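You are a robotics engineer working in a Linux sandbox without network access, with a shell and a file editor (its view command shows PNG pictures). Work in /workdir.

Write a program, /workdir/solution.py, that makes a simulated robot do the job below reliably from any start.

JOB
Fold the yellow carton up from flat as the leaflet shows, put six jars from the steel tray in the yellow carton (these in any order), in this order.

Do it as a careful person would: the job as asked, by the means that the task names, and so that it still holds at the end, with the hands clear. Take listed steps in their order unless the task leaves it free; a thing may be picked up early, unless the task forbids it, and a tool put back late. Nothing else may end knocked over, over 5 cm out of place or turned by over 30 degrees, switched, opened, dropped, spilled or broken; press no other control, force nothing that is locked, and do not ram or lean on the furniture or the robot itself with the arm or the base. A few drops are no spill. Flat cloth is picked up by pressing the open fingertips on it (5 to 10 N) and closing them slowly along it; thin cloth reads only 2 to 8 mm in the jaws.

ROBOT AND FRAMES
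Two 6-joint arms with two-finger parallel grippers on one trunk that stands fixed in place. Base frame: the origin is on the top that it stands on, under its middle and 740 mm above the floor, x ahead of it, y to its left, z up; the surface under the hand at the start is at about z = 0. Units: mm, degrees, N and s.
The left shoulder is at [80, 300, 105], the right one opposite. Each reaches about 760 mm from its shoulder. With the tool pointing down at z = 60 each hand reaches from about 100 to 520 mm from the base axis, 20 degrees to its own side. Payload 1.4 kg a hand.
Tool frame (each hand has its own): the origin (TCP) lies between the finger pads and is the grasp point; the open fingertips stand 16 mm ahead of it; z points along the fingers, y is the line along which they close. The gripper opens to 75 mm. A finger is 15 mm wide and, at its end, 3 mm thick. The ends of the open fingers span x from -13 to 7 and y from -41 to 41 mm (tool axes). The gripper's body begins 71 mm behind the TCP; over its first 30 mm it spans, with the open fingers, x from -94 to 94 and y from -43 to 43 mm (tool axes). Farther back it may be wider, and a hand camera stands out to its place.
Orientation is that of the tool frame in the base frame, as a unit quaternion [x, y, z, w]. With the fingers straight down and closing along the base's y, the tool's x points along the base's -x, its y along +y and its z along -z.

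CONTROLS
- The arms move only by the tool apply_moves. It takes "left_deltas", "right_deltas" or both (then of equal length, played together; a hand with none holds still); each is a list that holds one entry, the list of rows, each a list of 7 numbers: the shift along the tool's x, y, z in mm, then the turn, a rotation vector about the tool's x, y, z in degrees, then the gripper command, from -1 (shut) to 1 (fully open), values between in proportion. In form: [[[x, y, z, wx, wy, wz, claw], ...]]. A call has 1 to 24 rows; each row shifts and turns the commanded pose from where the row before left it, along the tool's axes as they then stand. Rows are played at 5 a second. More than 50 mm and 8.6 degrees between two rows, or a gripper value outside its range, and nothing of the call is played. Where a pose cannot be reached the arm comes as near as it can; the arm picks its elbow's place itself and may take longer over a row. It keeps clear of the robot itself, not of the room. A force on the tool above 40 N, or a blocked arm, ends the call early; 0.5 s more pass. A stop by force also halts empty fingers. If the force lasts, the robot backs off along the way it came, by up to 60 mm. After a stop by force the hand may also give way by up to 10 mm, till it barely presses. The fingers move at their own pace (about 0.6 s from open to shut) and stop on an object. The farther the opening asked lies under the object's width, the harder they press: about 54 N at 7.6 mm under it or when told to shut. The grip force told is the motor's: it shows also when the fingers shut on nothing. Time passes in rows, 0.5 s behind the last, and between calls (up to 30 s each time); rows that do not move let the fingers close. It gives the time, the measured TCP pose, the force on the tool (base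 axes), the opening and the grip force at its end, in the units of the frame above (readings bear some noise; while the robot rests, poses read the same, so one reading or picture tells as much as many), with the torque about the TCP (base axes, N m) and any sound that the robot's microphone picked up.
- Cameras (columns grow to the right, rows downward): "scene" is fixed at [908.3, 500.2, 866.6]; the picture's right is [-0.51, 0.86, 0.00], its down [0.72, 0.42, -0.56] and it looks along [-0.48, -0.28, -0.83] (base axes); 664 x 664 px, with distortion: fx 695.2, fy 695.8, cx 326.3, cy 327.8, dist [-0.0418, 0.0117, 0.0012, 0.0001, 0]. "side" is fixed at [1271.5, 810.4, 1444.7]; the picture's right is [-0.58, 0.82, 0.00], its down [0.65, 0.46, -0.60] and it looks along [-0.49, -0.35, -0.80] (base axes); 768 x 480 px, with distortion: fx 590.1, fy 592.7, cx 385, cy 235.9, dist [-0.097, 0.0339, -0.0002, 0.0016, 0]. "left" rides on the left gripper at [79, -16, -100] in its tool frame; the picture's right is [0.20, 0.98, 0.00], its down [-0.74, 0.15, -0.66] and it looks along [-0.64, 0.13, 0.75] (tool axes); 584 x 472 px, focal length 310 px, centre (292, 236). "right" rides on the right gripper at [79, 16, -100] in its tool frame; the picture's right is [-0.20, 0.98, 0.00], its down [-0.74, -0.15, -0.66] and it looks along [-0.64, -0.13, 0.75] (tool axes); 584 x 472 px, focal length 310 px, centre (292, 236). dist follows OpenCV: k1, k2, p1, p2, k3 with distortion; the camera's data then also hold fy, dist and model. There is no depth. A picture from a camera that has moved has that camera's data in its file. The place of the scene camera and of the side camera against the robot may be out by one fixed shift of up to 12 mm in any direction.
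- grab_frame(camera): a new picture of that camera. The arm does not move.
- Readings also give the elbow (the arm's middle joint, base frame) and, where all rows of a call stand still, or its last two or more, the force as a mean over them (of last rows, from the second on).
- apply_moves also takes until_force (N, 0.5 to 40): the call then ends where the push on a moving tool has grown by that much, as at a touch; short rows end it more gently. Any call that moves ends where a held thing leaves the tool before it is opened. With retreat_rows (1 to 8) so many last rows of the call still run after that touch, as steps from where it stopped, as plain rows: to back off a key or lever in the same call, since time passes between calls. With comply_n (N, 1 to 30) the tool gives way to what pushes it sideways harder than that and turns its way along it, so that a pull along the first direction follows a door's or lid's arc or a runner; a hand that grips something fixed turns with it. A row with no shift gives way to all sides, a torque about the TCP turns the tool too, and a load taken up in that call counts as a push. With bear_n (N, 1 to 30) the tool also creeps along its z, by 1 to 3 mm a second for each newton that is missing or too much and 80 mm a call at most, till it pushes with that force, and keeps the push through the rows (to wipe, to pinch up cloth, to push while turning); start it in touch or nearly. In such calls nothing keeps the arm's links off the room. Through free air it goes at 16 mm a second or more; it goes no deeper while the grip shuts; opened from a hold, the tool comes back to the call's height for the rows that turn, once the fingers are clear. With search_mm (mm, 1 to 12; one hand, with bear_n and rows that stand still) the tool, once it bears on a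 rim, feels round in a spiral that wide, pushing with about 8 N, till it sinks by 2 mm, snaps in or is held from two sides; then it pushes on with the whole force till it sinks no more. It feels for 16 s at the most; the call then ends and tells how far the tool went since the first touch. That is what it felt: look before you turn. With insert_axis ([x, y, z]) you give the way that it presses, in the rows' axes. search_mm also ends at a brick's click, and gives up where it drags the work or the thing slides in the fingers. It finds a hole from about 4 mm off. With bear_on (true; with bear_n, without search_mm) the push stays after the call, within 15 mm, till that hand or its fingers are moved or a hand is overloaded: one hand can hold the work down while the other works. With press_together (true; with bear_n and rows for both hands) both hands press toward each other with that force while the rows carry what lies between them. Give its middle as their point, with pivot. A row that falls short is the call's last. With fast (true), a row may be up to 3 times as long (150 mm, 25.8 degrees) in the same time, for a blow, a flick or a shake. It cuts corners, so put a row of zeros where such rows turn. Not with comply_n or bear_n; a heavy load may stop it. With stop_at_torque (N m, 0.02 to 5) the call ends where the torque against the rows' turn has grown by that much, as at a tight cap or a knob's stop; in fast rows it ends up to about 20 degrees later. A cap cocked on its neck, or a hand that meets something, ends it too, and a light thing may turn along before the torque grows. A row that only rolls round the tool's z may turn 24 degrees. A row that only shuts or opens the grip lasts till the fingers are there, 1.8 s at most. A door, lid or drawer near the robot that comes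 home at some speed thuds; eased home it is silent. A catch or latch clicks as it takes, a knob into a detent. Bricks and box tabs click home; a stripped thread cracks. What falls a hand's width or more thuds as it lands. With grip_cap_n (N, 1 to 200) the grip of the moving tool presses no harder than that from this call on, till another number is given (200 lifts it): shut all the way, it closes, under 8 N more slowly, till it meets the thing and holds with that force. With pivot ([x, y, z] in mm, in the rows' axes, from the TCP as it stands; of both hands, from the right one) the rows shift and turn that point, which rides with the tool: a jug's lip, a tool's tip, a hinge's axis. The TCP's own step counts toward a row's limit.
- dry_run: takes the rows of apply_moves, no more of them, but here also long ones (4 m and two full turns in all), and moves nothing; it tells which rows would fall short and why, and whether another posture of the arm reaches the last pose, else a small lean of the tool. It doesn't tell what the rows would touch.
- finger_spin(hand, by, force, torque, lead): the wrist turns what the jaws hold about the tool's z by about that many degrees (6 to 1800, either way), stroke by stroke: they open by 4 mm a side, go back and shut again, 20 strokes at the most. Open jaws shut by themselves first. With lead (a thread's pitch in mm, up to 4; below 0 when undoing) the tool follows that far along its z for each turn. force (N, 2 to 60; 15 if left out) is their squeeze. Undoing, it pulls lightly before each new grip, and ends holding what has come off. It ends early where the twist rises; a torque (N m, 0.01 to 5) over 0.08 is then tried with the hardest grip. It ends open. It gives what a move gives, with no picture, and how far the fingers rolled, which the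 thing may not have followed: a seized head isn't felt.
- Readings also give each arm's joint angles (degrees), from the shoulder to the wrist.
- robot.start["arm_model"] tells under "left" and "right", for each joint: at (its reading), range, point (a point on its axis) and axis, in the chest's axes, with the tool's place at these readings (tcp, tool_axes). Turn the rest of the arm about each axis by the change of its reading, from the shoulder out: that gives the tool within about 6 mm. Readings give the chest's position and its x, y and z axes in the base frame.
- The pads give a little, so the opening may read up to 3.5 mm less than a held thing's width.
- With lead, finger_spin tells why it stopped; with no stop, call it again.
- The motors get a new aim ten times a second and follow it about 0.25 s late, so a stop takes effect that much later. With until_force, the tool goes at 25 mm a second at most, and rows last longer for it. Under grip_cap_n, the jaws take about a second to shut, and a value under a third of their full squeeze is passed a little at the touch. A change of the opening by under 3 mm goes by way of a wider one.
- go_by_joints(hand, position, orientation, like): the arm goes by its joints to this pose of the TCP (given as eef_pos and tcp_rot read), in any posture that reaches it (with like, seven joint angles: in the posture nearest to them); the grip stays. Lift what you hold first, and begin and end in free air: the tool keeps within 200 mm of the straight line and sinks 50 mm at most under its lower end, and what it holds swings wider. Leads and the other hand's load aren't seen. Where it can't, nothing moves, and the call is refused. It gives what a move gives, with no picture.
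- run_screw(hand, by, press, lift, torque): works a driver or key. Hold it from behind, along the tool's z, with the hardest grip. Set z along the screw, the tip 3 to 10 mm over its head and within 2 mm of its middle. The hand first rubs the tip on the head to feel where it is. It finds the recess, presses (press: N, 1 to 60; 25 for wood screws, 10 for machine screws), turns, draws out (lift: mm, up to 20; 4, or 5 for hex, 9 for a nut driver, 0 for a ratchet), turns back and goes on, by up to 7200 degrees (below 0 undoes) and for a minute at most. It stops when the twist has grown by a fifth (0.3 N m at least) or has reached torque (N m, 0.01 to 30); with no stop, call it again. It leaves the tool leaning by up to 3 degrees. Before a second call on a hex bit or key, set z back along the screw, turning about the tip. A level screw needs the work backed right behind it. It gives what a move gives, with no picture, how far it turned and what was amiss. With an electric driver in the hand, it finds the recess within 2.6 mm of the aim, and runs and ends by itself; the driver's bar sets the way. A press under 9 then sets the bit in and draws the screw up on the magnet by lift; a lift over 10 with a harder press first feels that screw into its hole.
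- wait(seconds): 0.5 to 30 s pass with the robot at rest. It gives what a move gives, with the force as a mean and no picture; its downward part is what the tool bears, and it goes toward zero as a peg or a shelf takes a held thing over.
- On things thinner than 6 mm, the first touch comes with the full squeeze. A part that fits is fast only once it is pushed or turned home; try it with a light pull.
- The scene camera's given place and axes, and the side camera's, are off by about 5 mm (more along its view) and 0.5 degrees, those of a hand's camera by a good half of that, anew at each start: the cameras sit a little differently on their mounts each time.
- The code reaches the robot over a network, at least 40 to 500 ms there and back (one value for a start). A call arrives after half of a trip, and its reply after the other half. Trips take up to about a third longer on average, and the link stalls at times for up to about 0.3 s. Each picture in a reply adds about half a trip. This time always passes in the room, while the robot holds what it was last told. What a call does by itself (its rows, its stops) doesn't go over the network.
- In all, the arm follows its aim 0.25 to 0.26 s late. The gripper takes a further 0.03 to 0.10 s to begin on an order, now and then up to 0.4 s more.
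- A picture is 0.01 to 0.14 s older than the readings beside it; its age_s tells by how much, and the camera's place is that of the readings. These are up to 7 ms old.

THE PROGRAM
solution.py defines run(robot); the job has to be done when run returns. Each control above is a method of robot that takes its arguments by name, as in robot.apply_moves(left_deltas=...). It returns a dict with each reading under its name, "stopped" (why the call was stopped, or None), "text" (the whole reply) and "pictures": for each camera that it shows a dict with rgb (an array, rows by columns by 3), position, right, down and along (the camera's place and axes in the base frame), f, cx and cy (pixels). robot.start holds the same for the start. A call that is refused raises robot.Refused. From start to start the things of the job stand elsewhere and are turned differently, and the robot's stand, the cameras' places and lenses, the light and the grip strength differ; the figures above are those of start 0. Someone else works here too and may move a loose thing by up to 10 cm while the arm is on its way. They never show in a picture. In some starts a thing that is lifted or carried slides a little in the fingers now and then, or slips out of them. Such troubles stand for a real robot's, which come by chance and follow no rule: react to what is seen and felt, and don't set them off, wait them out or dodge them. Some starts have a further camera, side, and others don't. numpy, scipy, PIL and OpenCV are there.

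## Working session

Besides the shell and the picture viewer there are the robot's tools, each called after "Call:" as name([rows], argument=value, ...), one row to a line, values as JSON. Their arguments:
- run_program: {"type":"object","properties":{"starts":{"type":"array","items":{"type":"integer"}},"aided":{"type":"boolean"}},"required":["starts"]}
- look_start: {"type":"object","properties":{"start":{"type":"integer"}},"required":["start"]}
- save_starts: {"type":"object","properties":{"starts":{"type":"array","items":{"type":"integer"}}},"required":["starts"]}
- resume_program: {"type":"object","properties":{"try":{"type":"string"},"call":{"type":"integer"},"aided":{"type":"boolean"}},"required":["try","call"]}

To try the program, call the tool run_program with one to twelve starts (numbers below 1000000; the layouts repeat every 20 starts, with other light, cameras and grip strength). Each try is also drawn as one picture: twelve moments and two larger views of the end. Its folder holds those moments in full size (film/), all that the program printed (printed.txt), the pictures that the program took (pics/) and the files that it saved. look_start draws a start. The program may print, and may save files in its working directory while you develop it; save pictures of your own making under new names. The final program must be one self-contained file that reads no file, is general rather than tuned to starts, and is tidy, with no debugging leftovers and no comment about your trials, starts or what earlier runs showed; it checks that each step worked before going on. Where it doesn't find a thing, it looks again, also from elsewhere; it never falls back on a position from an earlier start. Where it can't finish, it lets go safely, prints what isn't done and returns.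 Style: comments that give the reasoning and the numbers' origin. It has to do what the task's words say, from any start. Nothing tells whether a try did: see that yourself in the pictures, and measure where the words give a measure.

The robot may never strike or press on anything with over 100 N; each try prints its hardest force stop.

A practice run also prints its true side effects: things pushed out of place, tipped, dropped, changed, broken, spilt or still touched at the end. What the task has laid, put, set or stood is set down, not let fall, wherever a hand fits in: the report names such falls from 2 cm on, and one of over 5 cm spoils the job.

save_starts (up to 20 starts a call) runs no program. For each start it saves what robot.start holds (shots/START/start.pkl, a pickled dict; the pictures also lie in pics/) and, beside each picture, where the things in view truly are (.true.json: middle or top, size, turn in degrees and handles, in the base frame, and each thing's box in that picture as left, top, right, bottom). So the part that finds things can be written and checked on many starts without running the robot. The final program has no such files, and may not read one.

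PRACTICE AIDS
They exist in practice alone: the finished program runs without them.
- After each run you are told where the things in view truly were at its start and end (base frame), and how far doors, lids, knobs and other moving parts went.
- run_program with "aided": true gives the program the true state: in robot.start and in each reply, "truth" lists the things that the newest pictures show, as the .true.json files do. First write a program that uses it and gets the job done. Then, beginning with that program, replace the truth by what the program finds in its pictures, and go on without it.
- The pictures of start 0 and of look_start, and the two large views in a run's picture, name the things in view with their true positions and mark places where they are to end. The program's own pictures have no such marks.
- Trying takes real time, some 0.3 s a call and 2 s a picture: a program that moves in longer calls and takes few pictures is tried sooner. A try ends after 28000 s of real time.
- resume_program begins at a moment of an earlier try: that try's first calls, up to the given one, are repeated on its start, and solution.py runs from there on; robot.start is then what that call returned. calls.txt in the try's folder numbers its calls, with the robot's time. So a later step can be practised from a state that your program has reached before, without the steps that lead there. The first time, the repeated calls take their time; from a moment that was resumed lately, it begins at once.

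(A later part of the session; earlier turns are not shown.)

```bash
cd /workdir && cat src/d_plan.py; sed -n 1,200p src/g_fold.py
```

```text
# ---------------------------------------------------------------- room on the table

class Block:
    """An upright thing to keep clear of: a rectangle at a place (x, y, yaw), grown all round by a rounding.
    With lean it slopes back, toward its own -y."""

    def __init__(self, place, half=(0, 0), rounding=0, height=999, lean=0):
        self.place, self.half, self.rounding, self.height, self.lean = place, half, rounding, height, lean

    def distance(self, points):
        x, y, z = points[..., 0] - self.place[0], points[..., 1] - self.place[1], points[..., 2]
        c, s = cos(self.place[2]), sin(self.place[2])
        u, v = abs(c * x + s * y) - self.half[0], abs(c * y - s * x + self.lean * z) - self.half[1]
        flat = np.hypot(np.maximum(u, 0), np.maximum(v, 0)) + np.minimum(np.maximum(u, v), 0) - self.rounding
        return np.where(z > self.height, np.hypot(np.maximum(flat, 0), z - self.height), flat)


POLE = Block((0, 0, 0), rounding=65)  # the trunk's foot
TURRET = Block(BASE, rounding=52, height=150)  # the arm's own foot and shoulder; only flat card passes under them
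# The robot keeps its hand off the beam that carries the arms. How far, by dry runs: fingers, camera, gripper's body.
BEAM = Block((BASE[0], 0, 0), (0, 400), height=105)
KEEP_OFF = (((0, 0, 0), 80), (CAMERA, 85), ((-44, 0, -90), 112))
# Balls that fill the hand (tool x, y, z and radius): rails, motor, wrist, the camera and its bracket.
BALLS = np.array([(-75, -20, -62, 25), (-75, 20, -62, 25), (-25, -18, -78, 27), (-25, 18, -78, 27), (-44, 0, -115, 42),
                  (-44, 0, -166, 48), (80, -16, -107, 19), (40, -10, -112, 16)], float)
FLANKS = np.array([(-4, 0, 0, 8), (-15, 0, -15, 16), (-36, 0, -40, 20)], float)  # the shut fingers, which widen to one side
PLACES = np.stack(np.meshgrid(np.arange(190, 481, 10.), np.arange(130, 331, 10.), np.arange(-180, 180, 7.5),
                              indexing="ij"), -1)


class Table:
    """The y of the table's left edge, and the things that stand on it."""

    def __init__(self, edge, blocks):
        self.edge, self.blocks = edge, blocks

    def plus(self, blocks):
        return Table(self.edge, self.blocks + blocks)

    def clearance(self, points):
        return np.min([block.distance(points) for block in self.blocks], 0)

    def hand_room(self, p, R, balls=BALLS, top=0):
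        """How near (mm) the hand comes to anything, or to the table's top, for one pose or arrays of poses."""
        points = p[..., None, :] + balls[:, :3] @ np.swapaxes(R, -1, -2)
        return (np.minimum(self.clearance(points), points[..., 2] - top) - balls[:, 3]).min(-1)

    def room(self, rim, places):
        """How near (mm) the card's rim comes to anything, for the carton at each of these places."""
        room = np.empty(len(places))
        for i in range(0, len(places), 3000):
            points = placed(rim, places[i:i + 3000])
            turret = TURRET.distance(points)
            turret = np.where(rim[:, 2] > 6, turret, np.maximum(turret, 8))  # flat card may pass, but rather not
            room[i:i + 3000] = np.minimum(self.clearance(points), turret).min(1)
        return np.minimum(room, self.edge - 40 - places[:, 1])  # its weight must stay well over the table


def placed(points, places):
    """Points of a thing's own frame in the base frame, for each of several places."""
    return np.asarray(points, float) @ rot(Z, -places[:, 2]) + (places * [1, 1, 0])[:, None]


def apart(a, b, lever):
    """How far two places differ (mm), a turn counted at that lever."""
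    return norm((a - b)[..., :2]) + np.radians(abs(wrap(a[..., 2] - b[..., 2]))) * lever


def ease(arm, p, R):
    """The joints for these poses, and their margin; less where the hand crowds the robot's own body."""
    q = arm.joints(p, R)
    crowded = np.minimum(norm(p[..., :2] - BASE[:2]) - 140, norm((p - R @ WRIST_TO_TCP - BASE)[..., :2]) - 90)
    for part, clear in KEEP_OFF:
        crowded = np.minimum(crowded, BEAM.distance(p + R @ part) - clear)
    return q, np.minimum(margin(q), crowded / 5)


def reach(arm, table, ways, places):
    """The least margin (degrees, or 3 mm of room for each) over waypoints of the carton's frame, for several places."""
    room, alive, roll = np.full(len(places), 99.), np.arange(len(places)), np.nan
    turns = rot(Z, places[:, 2])
    for way in ways:
        p, R = turns[alive] @ way.p + places[alive] * [1, 1, 0], turns[alive] @ way.R
        q, spare = ease(arm, p, R)
        spare[abs(q[:, 5] - roll) > 120] = -99  # the roll cannot wrap round
        ok = spare > 0
        if way.p[2] > 25:  # lower than that, the hand works beyond the table's edge
            spare[ok] = np.minimum(spare[ok], table.hand_room(p[ok], R[ok], BALLS[[0, 1, 5, 6]]) / 3 + 1)
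        room[alive] = np.minimum(room[alive], spare)
        alive, roll = alive[ok], q[ok, 5]
    return room


def best_style(arm, table, job, styles, places):
    """job(*style) gives waypoints; the style that suits each place best, and the margin it leaves.
    A style's last entry is its pitch, of which less is better."""
    rooms = np.array([reach(arm, table, job(*style), places) for style in styles])
    best = (np.minimum(rooms, 8) - 0.06 * np.abs(np.array(styles)[:, -1:])).argmax(0)
    return best, rooms[best, np.arange(len(places))]


def plan_carry(arm, table, carton, grips, goal_cost):
    """The cheapest way to slide the carton to a good place, as legs of (grip, places); none if there is no way.
    goal_cost(places) is infinite where the next step cannot be done."""
    places = PLACES.reshape(-1, 3)
    room = table.room(carton.rim(), places)
    near = apart(places, carton.place, 85)
    keep = np.flatnonzero((room > -12) | ((near < near.min() + 50) & (room > -30)))
    places, room, near, n = places[keep], room[keep], near[keep], len(keep)
    index = np.full(PLACES.shape[:3], -1, np.int32)
    index.flat[keep] = np.arange(n)
    toll = 1 + np.maximum(0, 30 - room) ** 2 / 100 + 50 * (room < 0)  # it brushes past a thing only as a last resort
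    padded = np.pad(np.pad(index, ((1, 1), (1, 1), (0, 0)), constant_values=-1), ((0, 0), (0, 0), (1, 1)), "wrap")
    cells = np.array(np.unravel_index(keep, index.shape)) + 1
    source, links = n * (len(grips) + 1), []
    for k, grip in enumerate(grips, 1):  # layer 0: let go; layer k: held by grip k
        spare = reach(arm, table, [grip, grip.but(back=25)], np.vstack([places, carton.place]))
        ok = spare[:-1] > 3
        here = np.flatnonzero(ok).astype(np.int32)
        for step in itertools.product((-1, 0, 1), repeat=3):
            there = padded[tuple(cells[:, here] + np.array(step)[:, None])]
            good = (there >= 0) & ok[there] & any(step)
            length = norm(np.array(step) * [10, 10, 15])
            links.append((k * n + here[good], k * n + there[good], length * toll[there[good]]))
        links += [(here, k * n + here, np.full(len(here), 400.)), (k * n + here, here, np.ones(len(here)))]
        first = here[(near[here] < near.min() + 15) & (spare[-1] > 0.5)]
        links.append((np.full_like(first, source), k * n + first, 3 * near[first] + 1))
    a, b, cost = map(np.concatenate, zip(*links))
    graph = sparse.csr_matrix((cost, (a, b)), shape=(source + 1, source + 1))
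    total, before = csgraph.dijkstra(graph, indices=source, return_predecessors=True)
    goals = np.flatnonzero(np.isfinite(total[:n]) & (room > 0))
    total = total[goals] + goal_cost(places[goals]) + 30 * toll[goals]
    if not np.isfinite(total).any():
        return []
    node, path = goals[total.argmin()], []
    while node != source:
        path.insert(0, node)
        node = before[node]
    return [(grips[k - 1], places[[node % n for node in nodes]])
            for k, nodes in itertools.groupby(path, lambda node: node // n) if k]


SHOVE_STEP = 8


def shoved(place, spot, heading, gyration):
    """The places that a flat thing goes through while a finger that sticks to it pushes straight on.
    gyration: the mean distance of its friction from its middle."""
    track = [np.array(place, float)]
    for _ in range(26):
        lever = rot(Z, track[-1][2]) @ spot
        turn = (lever[0] * heading[1] - lever[1] * heading[0]) * SHOVE_STEP / (gyration ** 2 + lever @ lever)
        track.append(track[-1] + [*(heading[:2] * SHOVE_STEP + turn * lever[1::-1] * [1, -1]), np.degrees(turn)])
    return np.array(track)


def plan_shove(place, spots, gyration, blocked, price):
    """The best straight push on one of the spots (point and way to press, in the thing's frame):
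    the places that it takes the thing through, the fingertip's points, and the way to press.
    blocked(places, fingertips, way to press) and price(places) rate each step of a push."""
    options = []
    for spot, inward in spots:
        start, inward = placed([spot], place[None])[0, 0], rot(Z, place[2]) @ inward
        for slant in (-30, -15, 0, 15, 30):
            heading = rot(Z, slant) @ inward
            track = shoved(place, np.array(spot, float), heading, gyration)
            tips = start + np.arange(len(track))[:, None] * SHOVE_STEP * heading
            steps = np.arange(2, np.append(blocked(track, tips, inward), True).argmax())
            if len(steps):
                costs = price(track[steps]) + 0.5 * steps * SHOVE_STEP + 2 * abs(slant)
                k = steps[costs.argmin()]
                options.append((costs.min(), track[:k + 1], tips[:k + 1], inward))
    if not options:
        raise Trouble("there is no room to push")
    return min(options, key=lambda option: option[0])[1:]


# ---------------------------------------------------------------- moves on the card
# All in the carton's frame. A style is (place along the crease, sign, pitch), as in Hinge.grip.
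# A crease gives like a spring up to its greatest bend so far and keeps about 0.6 of what goes beyond 17 degrees.

SLOPE = 38  # the fingers' slope when they take a flat flap; the wrist allows little less
WALL_DEPTH, WALL_BEND = 24, 146  # bent further, the hand meets the floor
EAR_BEND = 160
END_LENGTH = OUTER + TOP + INNER
END_DEPTH, END_BEND = 68, 97  # the pinch spans the two upper creases, so that only the lowest gives; more wedges the walls apart
INNER_DEPTH, ROLL = 23, 152  # rolled further, the gripper's body meets the long walls
INNER_GRIP = INNER - INNER_DEPTH
WALL_STYLES = list(itertools.product((-90, -45, 0, 45, 90), SIDES, range(-30, 31, 10)))
LIFT_STYLES = list(itertools.product((0,), SIDES, (0,)))  # pitched, the gripper's body meets the edge of so deep a pinch
END_STYLES = list(itertools.product((0,), SIDES, range(-30, 31, 10)))
EAR_STYLES = list(itertools.product(SIDES, (-15, 0, 15)))


def run_up(tips, inward, length=12):
    """A pushing fingertip's points, begun that far short of the edge, where it is set down."""
    return np.vstack([tips[0] - length * inward, tips[1:]])


def flap_lie(carton, crease):
    """How far a flap's free edge is from its crease, the slope of that line, and the flap's slope at the edge."""
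    if crease[0] == "wall":
        return WALL, max(0, carton.folds[crease]), max(0, carton.folds[crease])
    slopes = np.maximum(0, np.cumsum([carton.folds[crease] for crease in end_creases(crease[1])]))
    out, up = [OUTER, TOP, INNER] @ cos(slopes), [OUTER, TOP, INNER] @ sin(slopes)
    return np.hypot(out, up), angle(up, out), slopes[-1]


def catch_slope(lie):
    return max(SLOPE, lie[1] + 8, lie[2])


def catch_ways(hinge, length, depth, lie, place, sign, pitch):
    """Takes a flap that overhangs the table: in from outside with one finger beneath it, then up and shut
    together, so that its edge stays where it first lay on that finger. A long flap leaves the open jaws
    little play, so they come in on a slant that keeps the upper finger off it till the last."""
    (chord, start, _), slope = lie, catch_slope(lie)
    out, up = hinge.flap(slope)
    held = hinge.grip(slope, length - depth, place, sign, pitch)

    def lifted(deg, spare=0):
        edge = hinge.point + place * hinge.along + np.interp(deg, (start, slope), (chord, length)) * hinge.flap(deg)[0]
        gap = min(75, CARD + depth * sin(slope - deg) / cos(slope - deg) + spare)
        return at_tip(edge - depth * out - up * CARD / 2, held.R, gap, -sign)

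    beyond, above = hinge.flap(start)
    under = lifted(start, 26).but(-9 * above)
    outside = under.but(beyond * (depth * cos(slope - start) + 12) + above * 0.3 * (depth - WALL_DEPTH))
    rising = [lifted(deg) for deg in np.linspace(start, slope - 8, 4)]
    return [outside, under, rising[0]] + rising + [held] * 2


def bend_ways(flap, start, end, radius, place, sign, pitch, step=8):
    """Swings a pinched panel. flap(deg) gives its crease and that crease's fold when the panel slopes by deg."""
    return [hinge.grip(fold, radius, place, sign, pitch).but(2 * Z) for hinge, fold in map(flap, span(start, end, step))]


def plain(hinge):
    return lambda deg: (hinge, deg)


def ear_job(hinge, start, end, step):
    """Swings an ear, pinched from above 55 mm from its crease and about 20 mm deep."""
    def job(sign, pitch):
        ways = []
        for deg in np.r_[start, span(start, end, step)]:
            out, up = hinge.flap(deg)
            R = tool(out * sin(pitch) - hinge.along * cos(pitch), sign * up)
            ways.append(at_tip(hinge.point + 55 * out + 26 * hinge.along, R, 0))
        return ways
    return job


def end_hinge(hinge, outer, top):
    """The inner wall's crease, for these folds of the two creases below it."""
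    return hinge.next(outer, OUTER).next(top, TOP)


def end_flap(carton, side):
    """How an end bends when its inner wall is turned. The loose carton takes up no sideways force,
    so all three creases carry the same moment, and each gives like a spring up to its former
    greatest bend. Beyond that it is the top crease that is to yield."""
    hinge = carton.hinge(("outer", side))
    rest = np.array([carton.folds[crease] for crease in end_creases(side)])
    worked = np.clip(np.maximum(rest, 0) / 0.6 + 13, rest + 1, np.maximum(92, rest + 1))
    folds = np.array([2 * rest - worked, worked, worked + [0, 100, 0]])

    def flap(deg):
        outer, top = (np.interp(deg, folds.sum(1), folds[:, k]) for k in (0, 1))
        return end_hinge(hinge, outer, top), deg - outer - top
    return flap


def rolled_way(carton, side, sign, pitch):
    """The pinch on the inner wall at the end of the roll, with the outer wall upright."""
    return end_hinge(carton.hinge(("outer", side)), 91, ROLL - 104).grip(13, INNER_GRIP, 0, sign, pitch)


def roll_ways(carton, side, sign, pitch):
    """The waypoints that take an end's inner wall, and those that roll it over the carton."""
    hinge, flap = carton.hinge(("outer", side)), end_flap(carton, side)
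    rest = min(ROLL, sum(carton.folds[crease] for crease in end_creases(side)))
    start = max(68, rest)  # the wrist may not reach a flatter pose, so the closing fingers lift the flap to this
    out, up = hinge.flap(start)

    def lifted(deg, spare=0):
        inner, fold = flap(deg)
        gap = CARD + INNER_DEPTH * sin(start - deg) / cos(start - deg)
        tip = inner.point + INNER * inner.flap(fold)[0] - INNER_DEPTH * out + up * (gap - CARD) / 2
        return at_tip(tip, hinge.grip(start, 0, 0, sign, pitch).R, gap, 0).but(gap=gap + spare)

    taken = [lifted(rest, 30)] * 2 + [lifted(rest, 10)] + [lifted(deg) for deg in np.linspace(rest, start, 3)]
    ways = [inner.grip(fold, INNER_GRIP, 0, sign, pitch) for inner, fold in map(flap, span(start, ROLL, 4.5))]
    last = rolled_way(carton, side, sign, pitch)
    ways += [last.but(p - last.p) for p in np.linspace(ways[-1].p, last.p, int(norm(ways[-1].p - last.p) / 4) + 1)[1:]]
    # The two upper creases are about equally strong, but the tabs only reach their slots if the upper bend lies in
    # the top one. A push downward loads that one the more. It may begin once the pinch is inside the outer wall's
    # foot; a pull inward, against the table's friction, keeps that wall upright under it.
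    rolled = []
    for way in ways:
        inside = (hinge.point - way.p - TIP * way.R[:, 2]) @ hinge.out
        down, inward, drag = (np.interp(inside, at, (0, most)) for at, most in (((-4, 14), 9), ((-21, 5), 3), ((-4, 30), 6)))
        rolled.append(way.but(-drag * hinge.out, force=-down * Z - inward * hinge.out))
    return taken + [lifted(start, -CARD)] * 2, rolled


def press_way(hinge, sign, pitch, roll, lean, gap, finger, down, inward, slide):
    """One fingertip (1: the one toward the carton's middle) bears on the inner wall, which is turned
    by roll against the upright outer wall. The fingers slope by lean."""
    top = np.clip(roll - 12, 0, 92)
    inner = end_hinge(hinge, 90, top)
    out, up = inner.flap(roll - top)
    R = hinge.grip(lean, 0, 0, sign, pitch).R
    tip = inner.point + (INNER_GRIP + slide) * out - up * CARD / 2
    return at_tip(tip, R, gap, finger * sign, -down * Z - inward * hinge.out)


# The hand cannot follow the inner wall down into the carton, so it goes on by pressing. The upper finger
# presses the wall level, while the other opens wide enough to pass its edge. The fingers meet on it and the inner one takes over; the other opens out past the
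# outer wall. The inner finger then sweeps the wall down and in, till the fingers stand astride both walls;
# it slides near to the wall's edge, or the tabs would jam on the floor.
# Rows: steps to it, share of the pitch, then the arguments of press_way from roll on.
PRESS = np.array([
    (0, 1, 62, ROLL, 3, -1, 7, 1, 0), (4, 1, 66, 146, 22, -1, 7, 1, 0), (8, 0.6, 78, 118, 46, -1, 7, 1, 0),
    (4, 0.3, 92, 106, 46, -1, 6.5, 0.5, 0), (7, 0.3, 94, 78, 46, -1, 6, 0.5, 0), (5, 0.3, 92, 78, 0, -1, 5.5, 0.5, 0),
    (5, 0.3, 90, 116, 0, 1, 4.5, 0.5, 3), (7, 0.3, 90, 116, 60, 1, 4.5, 0.5, 3), (3, 0.3, 104, 94, 60, 1, 5, 0.5, 3),
    (4, 0.3, 128, 92, 42, 1, 6, 0, 2), (3, 0.3, 145, 94, 35, 1, 7, 0, 9), (3, 0.3, 152, 96, 32, 1, 5, 0, 17),
    (4, 0.3, 180, 88, 8, 1, 0, 0, 17)])


def press_ways(carton, side, sign, pitch):
    rows = np.vstack([np.linspace(a[1:], b[1:], int(b[0]) + 1)[1:] for a, b in zip(PRESS, PRESS[1:])])
    ways = [press_way(carton.hinge(("outer", side)), sign, pitch * share, *key) for share, *key in rows]
    for way, gap in zip(ways[1:], rows[:, 3]):
        way.gap = gap  # the fingers answer a row sooner than the arm
    return ways


def seat_way(carton, side, sign, pitch):
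    """Fingers astride an end's two walls, their tips some 15 mm over the floor."""
    return press_way(carton.hinge(("outer", side)), sign, pitch * PRESS[-1, 1], 180, 90, 8, 1, 0, 0, 15).but(gap=0)


# ---------------------------------------------------------------- handling the carton

def strain(joints):
    """A cost for working near the joints' limits."""
    return np.where(joints < 1, np.inf, np.maximum(0, 9 - joints) ** 2 * 8)


class Work:
    """What the steps share. A rating gives, for places of the carton, a cost and the best style for a step."""

    def __init__(self, arm, eyes):
        self.arm, self.eyes = arm, eyes

    @property
    def carton(self):
        return self.eyes.carton

    def table(self):
        """For planning the carton's way, the tray and the jars on it count as one block."""
        table, tray = self.eyes.table(False), Block(self.eyes.tray, TRAY, 0, JAR_TOP)
        return Table(table.edge, [tray] + [b for b in table.blocks if tray.distance(np.r_[b.place[:2], 0]) > -20])

    def play(self, ways, **options):
        return self.arm.play(self.carton.ways(ways), **options)

    def holds(self):
        return 0.9 < self.arm.gap < 12  # pinched card reads about 2 mm, empty jaws 0

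    def until(self, done, step, tries, failure):
        """Repeats a step till it is seen to have worked."""
        for _ in range(tries):
            if done():
                return
            try:
```

```bash
cd /workdir && sed -n 200,560p src/g_fold.py
```

```text
            try:
                step()
            except Trouble as trouble:
                failure = f"{failure.split(' (')[0]} ({trouble})"
                self.arm.withdraw()
                self.eyes.look(self.carton)
        if not done():
            raise Trouble(failure)

    def approach(self, way, back=45):
        """Over the walls to a spot behind the waypoint, a last look, then straight in."""
        arm = self.arm
        way, = self.carton.ways([way])
        behind = way.but(back=back)
        above = arm.eased(behind.but(max(0, 62 - lowest(behind)) * Z))
        behind = arm.eased(behind)
        arm.play(arm.route(above, max(75, self.carton.rim()[:, 2].max() + 20)))
        self.eyes.confirm()
        return arm.glide(above, behind) * bool(above.p[2] > behind.p[2] + 5) + arm.glide(behind, way, 18) * bool(back)

    def let_go(self, gap=30, back=45):
        arm = self.arm
        here = arm.aim.but(gap=gap)
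        arm.play([here, here] + arm.glide(here, arm.eased(here.but(back=back))), insist=True)

    def shove(self, landing, start, end, pose, down, drag, check):
        """Sets the shut fingertips down at landing and pushes from start to end. pose(tip) gives the waypoint."""
        arm, heading, inward = self.arm, unit(end - start), unit(start - landing)
        before = pose(landing)
        above = arm.eased(before.but((JAR_TOP + 10) * Z))
        arm.play(arm.route(above, 130))
        check()
        press = drag * heading - down * Z
        tips = np.linspace(start, end, int(norm(end - start) / 10) + 2) - 3 * inward
        ways = [pose(tip).but(force=press) for tip in tips]
        softly = (arm.glide(above, before.but(24 * Z)) + [before.but(z * Z) for z in (15, 9, 4, 0)] +
                  [before.but(force=-force * Z) for force in range(1, 6)])  # till the joints' friction is overcome
        pushed = arm.play(softly + arm.line(before, ways[0], 6) + ways[1:])
        short = np.clip((ways[-1].p - arm.now.p) @ heading, 0, 25)  # friction holds the soft arm back
        if pushed and short > 4:
            arm.play(arm.line(ways[-1], pose(tips[-1] + short * heading).but(force=press), 6))
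        here = arm.now.but(-3 * heading, gap=0)
        free = here.but(10 * Z - 2 * heading)
        arm.play([here, free] + arm.glide(free, arm.eased(free.but(JAR_TOP * Z))))

    def push(self, rate):
        """One straight push on the flat blank's edge, toward a place that rates well."""
        arm, carton, table = self.arm, self.carton, self.table()
        costs = np.minimum(rate(PLACES.reshape(-1, 3))[0], 1500).reshape(PLACES.shape[:3])
        if costs.min() == 1500:
            raise Trouble("there is no room to bring a wall to the table's edge")
        # A push is only good to some millimetres and degrees, so a place counts together with its neighbours.
        costs = ndimage.gaussian_filter(costs, 0.7) + 8 * ndimage.distance_transform_edt(costs == 1500, (10, 10, 22))
        edge, rim = HALF_V + WALL, carton.rim()
        spots = [([u, -v * edge, 0], v * Y) for v in SIDES for u in (-110, -70, -35, 0, 35, 70, 110)]
        spots += [([u * 180, -v * (edge - 6), 0], v * Y) for u in SIDES for v in SIDES]
        spots += [([u * (HALF_U + END_LENGTH), v, 0], -u * X) for u in SIDES for v in (-75, 0, 75)]

        def stances(tips, inward):
            """Of the ways in which the hand can stand, the one that goes farthest; and its room at each tip."""
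            options = []
            for lean, roll in itertools.product((0.3, 0.55), (90, -90, 0, 180)):
                R = tool(-Z - lean * inward, rot(Z, roll) @ inward)
                p, axes = tips - TIP * R[:, 2], np.tile(R, (len(tips), 1, 1))
                options.append((R, np.minimum(3 * ease(arm, p, axes)[1], table.hand_room(p, axes))))
                if options[-1][1].min() > 12:
                    break
            return max(options, key=lambda option: (np.append(option[1] < 6, True).argmax(), option[1].min()))

        def blocked(track, tips, inward):
            room = table.room(rim, track)
            tips = run_up(tips, inward)
            return ((room < min(4, room[0] - 3)) | (stances(tips, inward)[1] < 6) | (table.clearance(tips) < 6) |
                    (tips[:, 1] > table.edge - 15) | (track[:, 1] > max(table.edge - 50, track[0, 1])))

        def cost(places):
            cells = (np.concatenate([places[..., :2], wrap(places[..., 2:])], -1) - PLACES[0, 0, 0]) / (10, 10, 7.5)
            return ndimage.map_coordinates(costs, np.moveaxis(cells, -1, 0), order=1, cval=4000)

        moves = np.array([[shoved(np.zeros(3), np.array(spot, float), rot(Z, slant) @ inward, 135)[2::2]
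                           for slant in (-30, 0, 30)] for spot, inward in spots])

        def to_come(track):
            """The cost of each place, or of the best that a second push makes of it, from where the hand has plenty of room."""
            tips = placed([spot for spot, _ in spots], track)
            free = (table.clearance(tips) > 50) & (tips[..., 0] > 220) & (tips[..., 1] < table.edge - 30)
            ends = placed(moves.reshape(-1, 3), track) + (track * Z)[:, None]
            later = np.where(free, cost(ends).reshape(*free.shape, -1).min(2), np.inf).min(1)
            return np.minimum(cost(track), later + 200)

        track, tips, inward = plan_shove(carton.place, spots, 135, blocked, to_come)
        if rate(carton.place[None])[0][0] < to_come(track[-1:])[0]:
            return  # no push would leave it better placed
        path = run_up(tips, inward)
        R = stances(path, inward)[0]
        # The tip bears lightly on the table, so that it cannot ride up on the card.
        self.shove(path[0], tips[0], tips[-1], lambda tip: at_tip(tip, R, 0), 2, 2.5, self.eyes.confirm)
        self.eyes.look(carton.moved(track[-1]))

    def carry(self, rate):
        """Slides the carton, held by a standing wall, along the first leg of the way to a place that rates well."""
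        arm, carton = self.arm, self.carton
        for spots in ((0,), (-85, 85)):  # at a wall's middle if it can be
            grips = [carton.hinge(("wall", side)).grip(carton.folds["wall", side], WALL - 26, spot, sign, 0)
                     for side in SIDES if carton.folds["wall", side] > 50 for sign in SIDES for spot in spots]
            legs = plan_carry(arm, self.table(), carton, grips, lambda places: rate(places)[0])
            if legs:
                break
        else:
            raise Trouble("there is no room to turn the carton")
        grip, places = legs[0]
        places = np.vstack([carton.place, places[1:-1], places[-1]])
        places[:, 2] = np.degrees(np.unwrap(np.radians(places[:, 2])))
        places[1:-1] = (places[:-2] + places[1:-1] + places[2:]) / 3
        arm.play(self.approach(grip.but(gap=44), 35) + carton.ways([grip] * 3))
        if self.holds():
            ways = [carton.moved(place).ways([grip.but(3 * Z)])[0] for place in places]
            arm.play(ways)
            here = arm.now
            carton = carton.moved(places[np.argmin([norm(w.p - here.p) + norm(rotvec(w.R.T @ here.R)) for w in ways])])
        self.let_go()
        self.eyes.look(carton)

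    def bring(self, rate):
        """Moves the carton till it lies where the next step can be done; gives that step's style."""
        for attempt in range(7):
            cost, style = rate(self.carton.place[None])
            if cost[0] < 350 + 150 * attempt:
                return style[0]
            standing = any(self.carton.folds["wall", side] > 50 for side in SIDES)
            (self.carry if standing else self.push)(rate)
        raise Trouble("the carton could not be brought into place")


class Folder(Work):
    """The leaflet's steps."""

    def __init__(self, arm, eyes):
        super().__init__(arm, eyes)
        self.clicked = set()

    def fold(self):
        def each(things, done, step, failure):
            left = list(things)
            while left:
                thing = left.pop(self.handiest(left))
                self.until(lambda: done(thing), lambda: step(thing), 7, failure)

        def over(deg):
            return lambda crease: self.carton.folds[crease] > deg

        walls, ears, ends = ([crease for crease in CREASES if crease[0] == name] for name in ("wall", "ear", "outer"))
        each(walls, over(68), self.raise_wall, "a long wall is not up")
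        each(ears, over(62), self.fold_ear, "an ear is not folded in")
        each(ends, over(38), self.lift_end, "an outer end wall is not up")
        each([("inner", side) for side in SIDES], self.locked, self.lock_end, "an end is not locked")

    def handiest(self, creases):
        """Which of these creases to work next: one that is in reach, else the one that faces the table's edge."""
        def effort(crease):
            cost = self.rating(crease)(self.carton.place[None])[0][0]
            return min(cost, 600) - 100 * (rot(Z, self.carton.place[2]) @ self.carton.hinge(
                ("outer", crease[1]) if crease[0] == "inner" else crease).out)[1]
        return np.argmin([effort(crease) for crease in creases])

    def rating(self, crease):
        return {"wall": self.wall_rating, "ear": self.ear_rating, "outer": self.lift_rating,
                "inner": self.lock_rating}[crease[0]](crease)

    def edge_rating(self, crease, length, depth, bend, styles, overhang, slack, swept):
        """For taking a flap where it overhangs the table's edge; a finger cannot get under it on the table."""
        arm, table, hinge = self.arm, self.table(), self.carton.hinge(crease)
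        lie = flap_lie(self.carton, crease)

        def job(*style):
            return (catch_ways(hinge, length, depth, lie, *style)[:2] +
                    bend_ways(plain(hinge), lie[1], bend, length - depth, *style, 37))

        def rate(places):
            cost, chosen = np.full(len(places), np.inf), np.zeros(len(places), int)
            facing = (rot(Z, places[:, 2]) @ hinge.out)[:, 1]
            for place in sorted({style[0] for style in styles}):
                tip = placed([hinge.point + place * hinge.along + length * hinge.out], places)[:, 0]
                over = tip[:, 1] - table.edge - 12 * np.sqrt(1 - np.minimum(facing ** 2, 1)) - overhang * facing
                near = np.flatnonzero((facing > 0.5) & (over > -6) & (over < slack))
                room = table.room(swept, places[near])
                near, room = near[room > -12], room[room > -12]  # at worst, an ear is bent aside a little
                some = np.flatnonzero(np.array(styles)[:, 0] == place)
                best, joints = best_style(arm, table, job, [styles[i] for i in some], places[near])
                price = (strain(joints) + np.maximum(0, 20 - room) ** 2 + abs(np.array(styles)[some[best]]) @ [0.5, 0, 4] +
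                         np.maximum(0, 270 - places[near, 0]) ** 2 / 3 +  # nearer, the ears swing against the arm's foot
                         (over[near] - 8) ** 2 * np.where(over[near] < 8, 1, (20 / slack) ** 2))
                better = price < cost[near]
                cost[near[better]], chosen[near[better]] = price[better], some[best[better]]
            return cost, chosen
        return rate

    def bend(self, crease, styles, length, depth, bend, hold, rest):
        """Takes a flap at the table's edge, bends it past where it is to stay, and leads it back.
        Gives the fold that it should be left with."""
        style = styles[self.bring(self.rating(crease))]
        arm, hinge, lie = self.arm, self.carton.hinge(crease), flap_lie(self.carton, crease)
        ways, slope = catch_ways(hinge, length, depth, lie, *style), catch_slope(lie)
        there = arm.play(self.approach(ways[0], 0) + self.carton.ways(arm.line(ways[0], ways[1], 12) + ways[2:]), insist=True)
        if not (there and self.holds() and (crease[0] == "wall" or self.deep_enough(crease, slope)) and
                self.play(bend_ways(plain(hinge), slope, bend, length - depth, *style))):
            return self.carton.folds[crease]
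        arm.wait(hold)  # a crease that is held gives in further
        self.play(bend_ways(plain(hinge), bend, rest + 6, length - depth, *style))
        return rest

    # ------------------------------------------------------------ leaflet 2: the long walls

    def wall_rating(self, wall):
        swept = np.vstack([self.carton.moved(folds={wall: deg}).rim() for deg in (15, 90, WALL_BEND)])
        return self.edge_rating(wall, WALL, WALL_DEPTH, WALL_BEND, WALL_STYLES, 34, 60, np.unique(swept, axis=0))

    def raise_wall(self, wall):
        rest = self.bend(wall, WALL_STYLES, WALL, WALL_DEPTH, WALL_BEND, 6, 81)
        self.let_go()
        self.eyes.look(self.carton.moved(folds={wall: rest}), [wall])

    # ------------------------------------------------------------ leaflet 3: the ears

    def ear_rating(self, ear):
        """A place is the better, the more of the other unfolded ears are in reach there too."""
        arm, carton, table = self.arm, self.carton, self.table()

        def rate(places):
            def reached(ear):
                job = ear_job(carton.hinge(ear), carton.folds[ear], EAR_BEND, 40)
                return best_style(arm, table, lambda *style: [job(*style)[0].but(back=20)] + job(*style), EAR_STYLES, places)
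            chosen, joints = reached(ear)
            cost = strain(joints + 2)
            if len(places) > 1:
                for other in CREASES:
                    if other[0] == "ear" and other != ear and carton.folds[other] < 62:
                        cost += np.minimum(strain(reached(other)[1] + 2), 500)
            return cost, chosen
        return rate

    def fold_ear(self, ear):
        style = EAR_STYLES[self.bring(self.rating(ear))]
        arm, hinge, rest = self.arm, self.carton.hinge(ear), self.carton.folds[ear]
        ways = ear_job(hinge, rest, EAR_BEND, 8)(*style)
        arm.play(self.approach(ways[0].but(gap=44), 35) + self.carton.ways([ways[0]] * 3))
        if self.holds() and self.play(ways[1:]):
            arm.wait(1)
            self.play(ear_job(hinge, EAR_BEND, 94, 8)(*style)[1:])
            rest = 82
        self.let_go(24)
        self.eyes.look(self.carton.moved(folds={ear: rest}), [ear])

    # ------------------------------------------------------------ leaflet 4: the outer end walls

    def lift_rating(self, outer):
        swept = np.vstack([self.carton.moved(folds={outer: deg}).rim() for deg in (15, 60)])
        return self.edge_rating(outer, END_LENGTH, END_DEPTH, END_BEND, LIFT_STYLES, 80, 100, np.unique(swept, axis=0))

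    def deep_enough(self, outer, slope):
        """Whether the pinch reaches past the top crease; by as much as the carton was pushed away, it does not."""
        pinched = self.carton.moved(folds=zip(end_creases(outer[1]), (slope, 0, 0)))
        seen, share = self.eyes.match(pinched)
        tip = [self.carton.hinge(outer).point, np.zeros(3)]
        (crease, middle), (moved, _) = pinched.world(tip), seen.world(tip)
        return share < 0.6 or (crease - moved) @ unit(crease - middle) < 12

    def lift_end(self, outer):
        rest = self.bend(outer, LIFT_STYLES, END_LENGTH, END_DEPTH, END_BEND, 4, 52)
        self.let_go(30, 85)
        self.eyes.look(self.carton.moved(folds={outer: rest}), end_creases(outer[1]))

    # ------------------------------------------------------------ leaflet 5: the inner walls

    def tucked(self, side):
        return sum(self.carton.folds[crease] for crease in end_creases(side)) > 225

    def locked(self, inner):
        return inner in self.clicked and self.tucked(inner[1])

    def lock_rating(self, inner):
        """The end must lie on the table, or the carton tips when it is pressed. It must face the table's edge:
        any other way, the forearm comes too near to the leaflet or to the arm's own foot."""
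        arm, carton, table, side = self.arm, self.carton, self.table(), inner[1]
        tucked, drifted = self.tucked(side), carton.rim() - 15 * side * X  # the hand drags the carton a little

        def job(_, sign, pitch):
            if tucked:
                return [seat_way(carton, side, sign, pitch).but(back=back) for back in (0, 40)]
            taken, rolled = roll_ways(carton, side, sign, pitch)
            return [taken[0].but(back=25)] + rolled[::-5][::-1] + press_ways(carton, side, sign, pitch)[::-6][::-1]

        def rate(places):
            cost, chosen = np.full(len(places), np.inf), np.zeros(len(places), int)
            inside = table.edge - placed([[side * HALF_U, v, 0] for v in (-40, 40)], places)[..., 1].max(1)
            askew = abs(wrap(places[:, 2] - 90 * side))
            near = np.flatnonzero((inside > 0) & (askew < 35))
            chosen[near], joints = best_style(arm, table, job, END_STYLES, places[near])
            cost[near] = (strain(joints) + 6 * abs(np.array(END_STYLES)[chosen[near], -1]) + askew[near] ** 2 / 2 +
                          np.maximum(0, 14 - inside[near]) ** 2 + np.clip(12 - table.room(drifted, places[near]), 0, 15) ** 2)
            return cost, chosen
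        return rate

    def roll_end(self, side, style):
        """Rolls the inner wall over, and presses it down till the fingers stand astride both walls."""
        arm = self.arm
        taken, rolled = roll_ways(self.carton, side, *style)
        there = arm.play(self.approach(taken[0], 30) + self.carton.ways(taken[1:]), insist=True)
        if not (there and self.holds() and self.play(rolled, insist=True) and self.holds()):
            return False
        # The carton has slid along with the hand.
        planned, = self.carton.ways([rolled_way(self.carton, side, *style)])
        self.eyes.carton = self.carton.moved(self.carton.place + (arm.now.p - planned.p) * [1, 1, 0])
        ways = press_ways(self.carton, side, *style)
        # The pauses between calls fall where one finger rests on the level wall.
        if not all(self.play(part, insist=True) for part in (ways[:16], ways[16:33])) or self.holds():
            return False  # if the fingers did not meet, the wall has got between them
        return all(self.play(part, insist=True) for part in (ways[33:43], ways[43:]))

    def seat_end(self, seat):
        """Squeezed hard, the two walls stand askew and the tabs stay over their slots. Held lightly and pushed
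        down, the fingers slide on the outer wall and draw the inner one home. True if both walls were held."""
        arm, clicks = self.arm, self.arm.clicks
        for squeeze in (10, 17):
            self.play([seat.but(force=-Z)] * 3, insist=True, grip_cap_n=200)
            if not (6 < arm.gap < 11 and arm.now.p[2] < seat.p[2] + 9):
                return False
            self.play([seat] * 3, insist=True, grip_cap_n=squeeze)
            for force in np.linspace(8, 15 + 1.1 * squeeze, 4):  # the fingers slide at about 1.5 times the squeeze
                if arm.clicks == clicks:
                    self.play([seat.but(force=-force * Z)] * 2, insist=True)
            if arm.clicks > clicks:
                break
            loose = arm.now.but(gap=13)
            arm.play([loose] * 2 + self.carton.ways([seat.but(gap=13)] * 2), insist=True, grip_cap_n=200)
        return True

    def lock_end(self, inner):
        arm, side = self.arm, inner[1]
        if self.carton.folds["outer", side] < 33:  # a failed roll has drawn the outer wall down again
            return self.lift_end(("outer", side))
        _, *style = END_STYLES[self.bring(self.rating(inner))]
        clicks, seat = arm.clicks, seat_way(self.carton, side, *style)
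        astride = arm.play(self.approach(seat.but(gap=50), 55)) if self.tucked(side) else self.roll_end(side, style)
        held = astride and self.seat_end(seat)
        if arm.clicks > clicks:
            self.clicked.add(inner)
        arm.play([arm.now] * 2 + [arm.now.but(gap=60)] * 2, insist=True, grip_cap_n=200)
        self.let_go(60, 60)
        done = held and inner in self.clicked
        guess = self.carton.moved(folds=zip(end_creases(side), END_STATES[-1 if done else -4]))
        self.eyes.look(guess, end_creases(side), [] if done else [self.eyes.peer(guess, side)])
```

```bash
cd /workdir && cat dev/t26.py; cat dev/hook.py; cat dev/drop.py; cat mk.sh S J
```

```text
exec(open('/workdir/dev/t24.py').read().split("if __name__=='__main__':\n    D")[0])
import time, multiprocessing as mp
cv2.setNumThreads(1)
D=pickle.load(open('/workdir/v/search035.pkl','rb'))
_al=align; AL=[]
def align(v,l):
    p,A=v.place,v.axes; _al(v,l); AL.append(np.r_[p[2]-v.place[2],rotvec(A.T@v.axes)[:2]*10])
def one(d):
    st,n,g,J=d; e=g[1]['eyes']; vs=[]; AL.clear(); DBG.clear()
    for s in g[:int(os.environ.get('NV',6))]:
        arm,v=view_of(s); vs.append(v.hide(arm,(),e['leaflet']))
    carton=Carton(*e['carton'][0],e['carton'][1]); t=time.time()
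    lies=sort_out(vs,carton,find_lids(vs[0],JAR_TOP),Table(e['edge'],[POLE,TURRET,Block(e['leaflet'],(220,96),lean=0.5,height=270)]))
    out=''; bad=0; used=set()
    for j in J:
        k=norm(lies[:,:2]-j[:2]).argmin(); l=lies[k]; err=l[:2]-j[:2]; used.add(k)
        if norm(err)>35: out+=f' MISS{j}'; bad=1; used.discard(k)
        elif j[3]>5 or l[3]!=90 or norm(err)>9:
            out+=f' {j[:2]}t{j[3]:.0f}:e{err}h{(l[2]-j[4]-90+90)%180-90:.0f}r{l[3]-90+j[3]:.0f}'
    for k in set(range(len(lies)))-used: out+=f' EXTRA{lies[k]}'
    return f'{st}/{n}'+out+(' '+' '.join(''.join(map(str,r)) for r in DBG if len(r[0])==4 or r[1]<0.6) if os.environ.get('V') or bad or 'EXTRA' in out else '')+(' AL'+str(np.array(AL).round().astype(int).tolist()) if os.environ.get('V') else '')+f' {time.time()-t:.0f}s'
if __name__=='__main__':
    sel=[d for d in D if (not sys.argv[1:] or d[0] in sys.argv[1:] or f'{d[0]}/{d[1]}' in sys.argv[1:]) and not (d[0]=='101' and d[1]>450)]
    with mp.Pool(2) as P:
        for o in P.imap(one,sel):
            import re as _r; o=_r.sub(r'\[ +','[',_r.sub(r'\. *(?=[\d-])',',',o).replace('.]',']'))
            print(o,end=' | ' if len(o)<14 else '\n')


# ======== dev hooks
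import pickle, os, time, traceback, sys
np.set_printoptions(precision=1, suppress=True, linewidth=200)
T0=time.time(); LOG=None; H={}; cv2.setNumThreads(1)
def log(*a):
    global LOG
    if LOG is None: LOG=open('log.txt','a')
    print(*a,file=LOG,flush=True)
NAMES={'front wall':('wall',1),'back wall':('wall',-1)}
for _n,_u in (('left',1),('right',-1)):
    NAMES.update({f'{_n} front ear':('ear',_u,1),f'{_n} back ear':('ear',_u,-1),f'{_n} outer wall':('outer',_u),f'{_n} wall top':('top',_u),f'{_n} inner wall':('inner',_u)})
def short(k): return k[0][0]+''.join('+' if x>0 else '-' for x in k[1:])
def fstr(f): return ' '.join(f'{short(k)}{f[k]:.0f}' for k in CREASES if k in f and abs(f[k])>2.5)
def ii(v): return str(np.round(v).astype(int).tolist()).replace(' ','')
def truth_of(things):
    T={t['name'].replace('yellow carton','').strip():t for t in things or []}
    if '' not in T: return None
    return np.array([*T['']['centre'][:2],wrap(T['']['yaw']-180.)]),{NAMES[k]:t['now'] for k,t in T.items() if k in NAMES},T['']['centre'][2],T['']['tilt']
def tstr(t): return f"| {ii(t[0])}"+(f' z{t[2]:.0f}' if t[2]>2.5 else '')+(f' T{t[3]}' if t[3] else '')+' '+fstr(t[1]) if t else ''
def dump(name,o):
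    with open(name,'ab') as fh: pickle.dump(o,fh)
def estate():
    e=H.get('eyes'); d={k:v for k,v in vars(e).items() if k not in('arm','view','carton')} if e else {}
    if e and hasattr(e,'carton'): d['carton']=(e.carton.place,e.carton.folds)
    return d
class Spy:
    def __init__(s,r): s.r=r; s.start=r.start; s.n=0; s.last=r.start; s.Refused=getattr(r,'Refused',ZeroDivisionError); s.prev=None
    def __getattr__(s,name):
        def f(**k):
            a=H['arm']; st=dict(n=s.n,aim_q=s.prev,zero=a.zero,shift=a.shift,eyes=estate(),locked=set(getattr(H.get('folder'),'clicked',())),home=getattr(H.get('packer'),'home',None))
            dump('state.pkl',st)
            o=getattr(s.r,name)(**k); s.n+=1; s.last=o
            if name=='grab_frame':
                if 'pictures' in o:
                    p=dict(o['pictures'][k['camera']]); p['rgb']=cv2.imencode('.jpg',p['rgb'][:,:,::-1],[1,97,cv2.IMWRITE_JPEG_SAMPLING_FACTOR,cv2.IMWRITE_JPEG_SAMPLING_FACTOR_444])[1]
                    dump('shots.pkl',dict(st,cam=k['camera'],n=s.n,pic=p,q=a.q,gap=a.gap,truth=o.get('truth')))
            else:
                c=a.clicks; a.read(o); a.clicks=c; s.prev=(a.aim_q,a.aim_gap) if not o['stopped'] else (a.q,a.aim_gap)
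                fr=[x for x in traceback.extract_stack()[:-1] if x.name not in('play','wait','f','<module>','<lambda>','g')]
                extra=[l[:110] for l in o['text'].split('\n') if l and not l.startswith(('left_','right_','chest','clock','left joints allow','right joints allow'))]
                if H.get('end') and o.get('truth'): log(s.n,section(a,o),*[x[-60:] for x in extra if 'so far' not in x]); return o
                log(s.n,f"{o['clock']:.0f}s",fr[-1].name,ii(a.now.p),'e'+ii(a.now.p-a.aim.p),'f'+ii(a.force),f'g{a.gap}',tstr(truth_of(o.get('truth'))),*extra)
            return o
        return f
def section(a,o):
    t=truth_of(o['truth']); side=H['end']; old=H.setdefault('tf',{}); old.update(t[1]); c=Carton(*(t[0]+H['off']),{**dict.fromkeys(CREASES,0.),**old})
    for k in end_creases(side): c.folds[k]=float(old.get(k,0))
    Rz=rot(Z,c.place[2]); loc=lambda p:(p-[*c.place[:2],0])@Rz; h=c.hinge(('outer',side)); inn=c.hinge(('inner',side)); out,up=inn.flap(c.folds['inner',side])
    w=a.now; ax=-(Rz.T@w.R[:,2]); lean=angle(ax[2],ax@h.out); sg=np.sign((Rz.T@w.R[:,1])@h.flap(lean)[1])
    tips=[loc(w.p+w.R@[0,f*sg*a.gap/2,TIP])-[0,0,t[2]-1.5] for f in(-1,1)]
    p0=H.setdefault('p0',c.place.copy()); e=Rz.T@(w.p-a.aim.p)
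    S=' '.join(f"{n}(r{(p-inn.point)@out:.0f} n{-(p-inn.point)@up:.0f})" for n,p in zip('AB',tips))
    return f"o{c.folds['outer',side]:.0f} t{c.folds['top',side]:.0f} i{c.folds['inner',side]:.0f} L{lean:.0f} g{a.gap:.0f}/{o['left_grasp_force']:.0f} {S} Ax{-(tips[0]-h.point)@h.out:.0f} z{tips[0][2]:.0f} e[{-e@h.out:.0f},{e[2]:.0f}] in{-(Rz.T@np.r_[(c.place-p0)[:2],0])@h.out:.0f}"+(f' T{t[3]}' if t[3] else '')
def wrapm(cls,name,after=None,before=None):
    f=getattr(cls,name)
    def g(self,*a,**k):
        if before: before(self,*a)
        t=time.process_time()
        try: r=f(self,*a,**k)
        except Trouble as e:
            if not getattr(e,'seen',0): log('  TROUBLE',name,e); e.seen=1
            raise
        if after: after(self,r,time.process_time()-t,*a)
        return r
    setattr(cls,name,g)
def _match(e,r,dt,guess,creases=(),more=()):
    c,sh=r; o=H['spy'].last; t=truth_of(o.get('truth')); d=''
    if t:
        off=c.place-t[0]; off[2]=wrap(off[2]); off=off-H.get('off',0)
        d='err'+ii(off)+' '+' '.join(f'{short(k)}:{c.folds[k]-v:.0f}' for k,v in t[1].items() if abs(c.folds[k]-v)>5)
        J=np.array([x['centre'][:2] for x in o['truth'] if x['name']=='jar'])
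        if 'packer' in H and len(J) and len(e.jars): d+=' jars '+' '.join(ii(j)+ii(j-J[norm(J-j).argmin()]-H.get('off',np.zeros(3))[:2]) for j in e.jars)+' '.join('DOWN'+ii(np.r_[x['centre']]+H.get('off',0))+f"t{x['tilt']}y{x['yaw']}" for x in o['truth'] if x['name']=='jar' and x['tilt']>3)
    log(f'  {H["spy"].n} see',ii(c.place),fstr(c.folds) if creases else '',f'sh{sh:.2f} j{len(e.jars)} moved{ii(c.place-guess.place)} {dt:.1f}s',d)
def _survey(e,r,dt):
    t=truth_of(H['spy'].last.get('truth')) or truth_of(H['spy'].start.get('truth'))
    if t: H['off']=e.off=(e.carton.place-t[0])*[1,1,0]
    log('SURVEY',e.carton.place,'off',H.get('off'),'zero',e.arm.zero,e.arm.shift,e.errors,'edge',round(e.edge),'leaf',e.leaflet,'tray',e.tray,len(e.jars),f'{dt:.1f}s')
wrapm(Eyes,'match',_match); wrapm(Eyes,'survey',_survey)
for _c,_ns in ((Folder,'raise_wall fold_ear lift_end lock_end'),(Work,'push carry'),(Packer,'draw_tray return_tray move_jar right_jar')):
    for _n in _ns.split(): wrapm(_c,_n,before=lambda s,*a,_n=_n: log('>>',_n,*[short(x) if isinstance(x,tuple) else ii(x) if isinstance(x,np.ndarray) and x.ndim==1 else '' for x in a],f'@{H["spy"].n} cpu{time.process_time():.0f}'))
wrapm(Work,'bring',lambda s,r,dt,*a: log('  style',r,'cost',a[0](s.carton.place[None])[0].round()))
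wrapm(Packer,'take_stock',lambda s,r,dt,*a: log('  tray',ii(s.eyes.tray),'packed',len(s.packed())))
wrapm(Packer,'plan_jar',lambda s,r,dt,*a: log('  plan room',round(r[0]),*(['tilt',round(np.degrees(np.arccos(-r[1][0].R[2,2]))),'slot',ii(r[1][2].p),'top',round(r[1][1][-1].p[2])] if r[1] else []),f'{dt:.1f}s'))
def _search(e,r,dt):
    T=H.get('alltruth',{}); log('  SEARCH jars',*[ii(j) for j in e.jars],'fallen',*[ii(l) for l in e.fallen],f'{dt:.1f}s')
wrapm(Eyes,'search',_search)
def _pr(s,r,dt,lie):
    if r: log('  righting grip',ii(r[0].p),'z',(r[0].R[:,2]*10).round().astype(int),'gap',round(r[0].gap),'q',ii(s.arm.joints(r[0].p,r[0].R)),'-> ',ii(r[1].p),'z',(r[1].R[:,2]*10).round().astype(int),'q',ii(s.arm.joints(r[1].p,r[1].R)),f'{dt:.1f}s')
    else: log('  TROUBLE no righting plan',f'{dt:.1f}s')
wrapm(Packer,'plan_righting',_pr)
wrapm(Eyes,'sees_lid',lambda s,r,dt,*a: r or log('  TROUBLE lid unseen'))
wrapm(Eyes,'in_place',lambda s,r,dt,*a: r or log('  TROUBLE in_place shifted'))
wrapm(Work,'shove',before=lambda s,*a: log('  shove',ii(a[1]),ii(a[2])))
def _sec(s,side,*a): H['end']=side; H.pop('p0',None); H['tf']={}
def _unsec(*a): H['end']=None
wrapm(Folder,'roll_end',before=_sec); wrapm(Work,'let_go',before=_unsec); wrapm(Arm,'withdraw',before=_unsec)
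def load_all(name):
    L=[]
    with open(name,'rb') as fh:
        try:
            while 1: L.append(pickle.load(fh))
        except EOFError: return L
def run(robot):
    spy=H['spy']=Spy(robot); arm=H['arm']=Arm(spy); eyes=H['eyes']=Eyes(arm); spy.prev=(arm.aim_q,arm.aim_gap)
    try:
        folder=H['folder']=Folder(arm,eyes)
        if spy.start['clock']>0:
            RESUME=H['resume']=min(RESUMES,key=lambda r:abs(spy.start['clock']-[float(l.split()[1]) for l in open(f'/workdir/runs/{r[0]}/calls.txt') if l.split()[0]==str(r[1])][0]))
            h=[h for h in load_all(f'/workdir/runs/{RESUME[0]}/state.pkl') if h['n']==RESUME[1]][0]
            spy.n=h['n']; spy.prev=(arm.aim_q,arm.aim_gap)=h['aim_q']; arm.zero,arm.shift=h['zero'],h['shift']; vars(eyes).update(h['eyes']); eyes.carton=Carton(*eyes.carton[0],eyes.carton[1])
            folder.clicked=h['locked']|globals().get('LOCKED',set()); H['off']=getattr(eyes,'off',np.zeros(3)); log('resumed',RESUME,ii(arm.now.p-arm.aim.p))
            globals().get('first',lambda *a:0)(arm,eyes,folder)
        else: eyes.survey()
        folder.fold(); log('FOLDED')
        H['packer']=Packer(arm,eyes); H['packer'].pack(); log('DONE')
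    except Exception as e:
        log('FAIL',[(x.name,x.lineno) for x in traceback.extract_tb(e.__traceback__)[1:] if x.name not in('g','<lambda>')],repr(e))
    log('real',round(time.time()-T0),'cpu',round(time.process_time()))

_play=Arm.play; DROPS=[]
def _dropping(s,ways,*a,**k):
    if sys._getframe(1).f_code.co_name=='move_jar' and len(ways)==14 and ways[0].gap==0:
        DROPS.append(0); rng=np.random.default_rng(int(abs(s.zero).sum()*1e4)+len(DROPS))
        if len(DROPS) in (1,3,5,8):
            n=int(rng.integers(3,14)); log('  INJECT drop at',n,ii(ways[n].p))
            _play(s,ways[:n]+[w.but(gap=66) for w in (ways+ways[-1:]*2)[n:n+3]]); return False
    return _play(s,ways,*a,**k)
Arm.play=_dropping
#!/bin/bash
cd /workdir; cat src/[a-y]_*.py dev/hook.py ${1:-dev/e.py} > solution.py
#!/bin/bash
# one-line story of each start of the latest run
r=${1:-$(ls /workdir/runs | tail -1 | cut -c1-3)}
python3 - $r <<'P'
import sys,glob,re
ab={'push':'P','carry':'C','raise_wall':'w','fold_ear':'e','lift_end':'l','lock_end':'k','draw_tray':'T','return_tray':'R','move_jar':'j','right_jar':'U'}
for d in sorted(glob.glob(f'/workdir/runs/{sys.argv[1]}_*')):
    o=''; 
    for l in open(d+'/log.txt'):
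        w=l.split()
        if l.startswith('>>'): o+=' '+ab.get(w[1],w[1])+(re.search(r'@(\d+)',l)[1])
        elif 'TROUBLE' in l: o+='!('+' '.join(w[2:])[:40]+')'
        elif 'click' in l: o+='*'*l.count('click')
        elif 'stopped' in l: o+='~' if 'left the tool' in l else '#'
        elif 'heard' in l: o+='{'+l.split('heard:')[1].strip()[:12]+'}'
        elif w and w[0] in('DONE','FAIL','real','FOLDED'): o+=' '+(l.strip()[-100:])
    print(d.split('/')[-1],o)
P
#!/bin/bash
# J start [n lines]: jar story
d=$(ls -d /workdir/runs/${R:-*}_start$1 | tail -1)
awk '/^FOLDED/{f=1} f' $d/log.txt | awk '/ see /{ m=""; n=split($0,a," "); for(i=1;i<=n;i++) if (a[i] ~ /DOWN/) {sub(/.*DOWN/,"",a[i]); m=m" D"a[i]}; last=m; next } /SEARCH/{print $0, last; next} /^>>|INJECT|TROUBLE|righting|plan room|FAIL|DONE|stopped/{print}' | sed -E 's/ cpu[0-9]+//; s/ [0-9.]+s$//; s/ [0-9.]+s  D/ D/; s/  +/ /g; s/\| .*stopped in row/STOP/' | tr '\n' ' ' | sed -E 's/>> /\n/g; s/move_jar/j/g; s/plan room/r/g; s/ tilt /t/g; s/ top [0-9]+//g; s/INJECT drop at/DROP/g; s/SEARCH jars/S/g; s/ slot /→/g' | cut -c1-${4:-330} | sed -n "${2:-1},${3:-12}p"; echo
```

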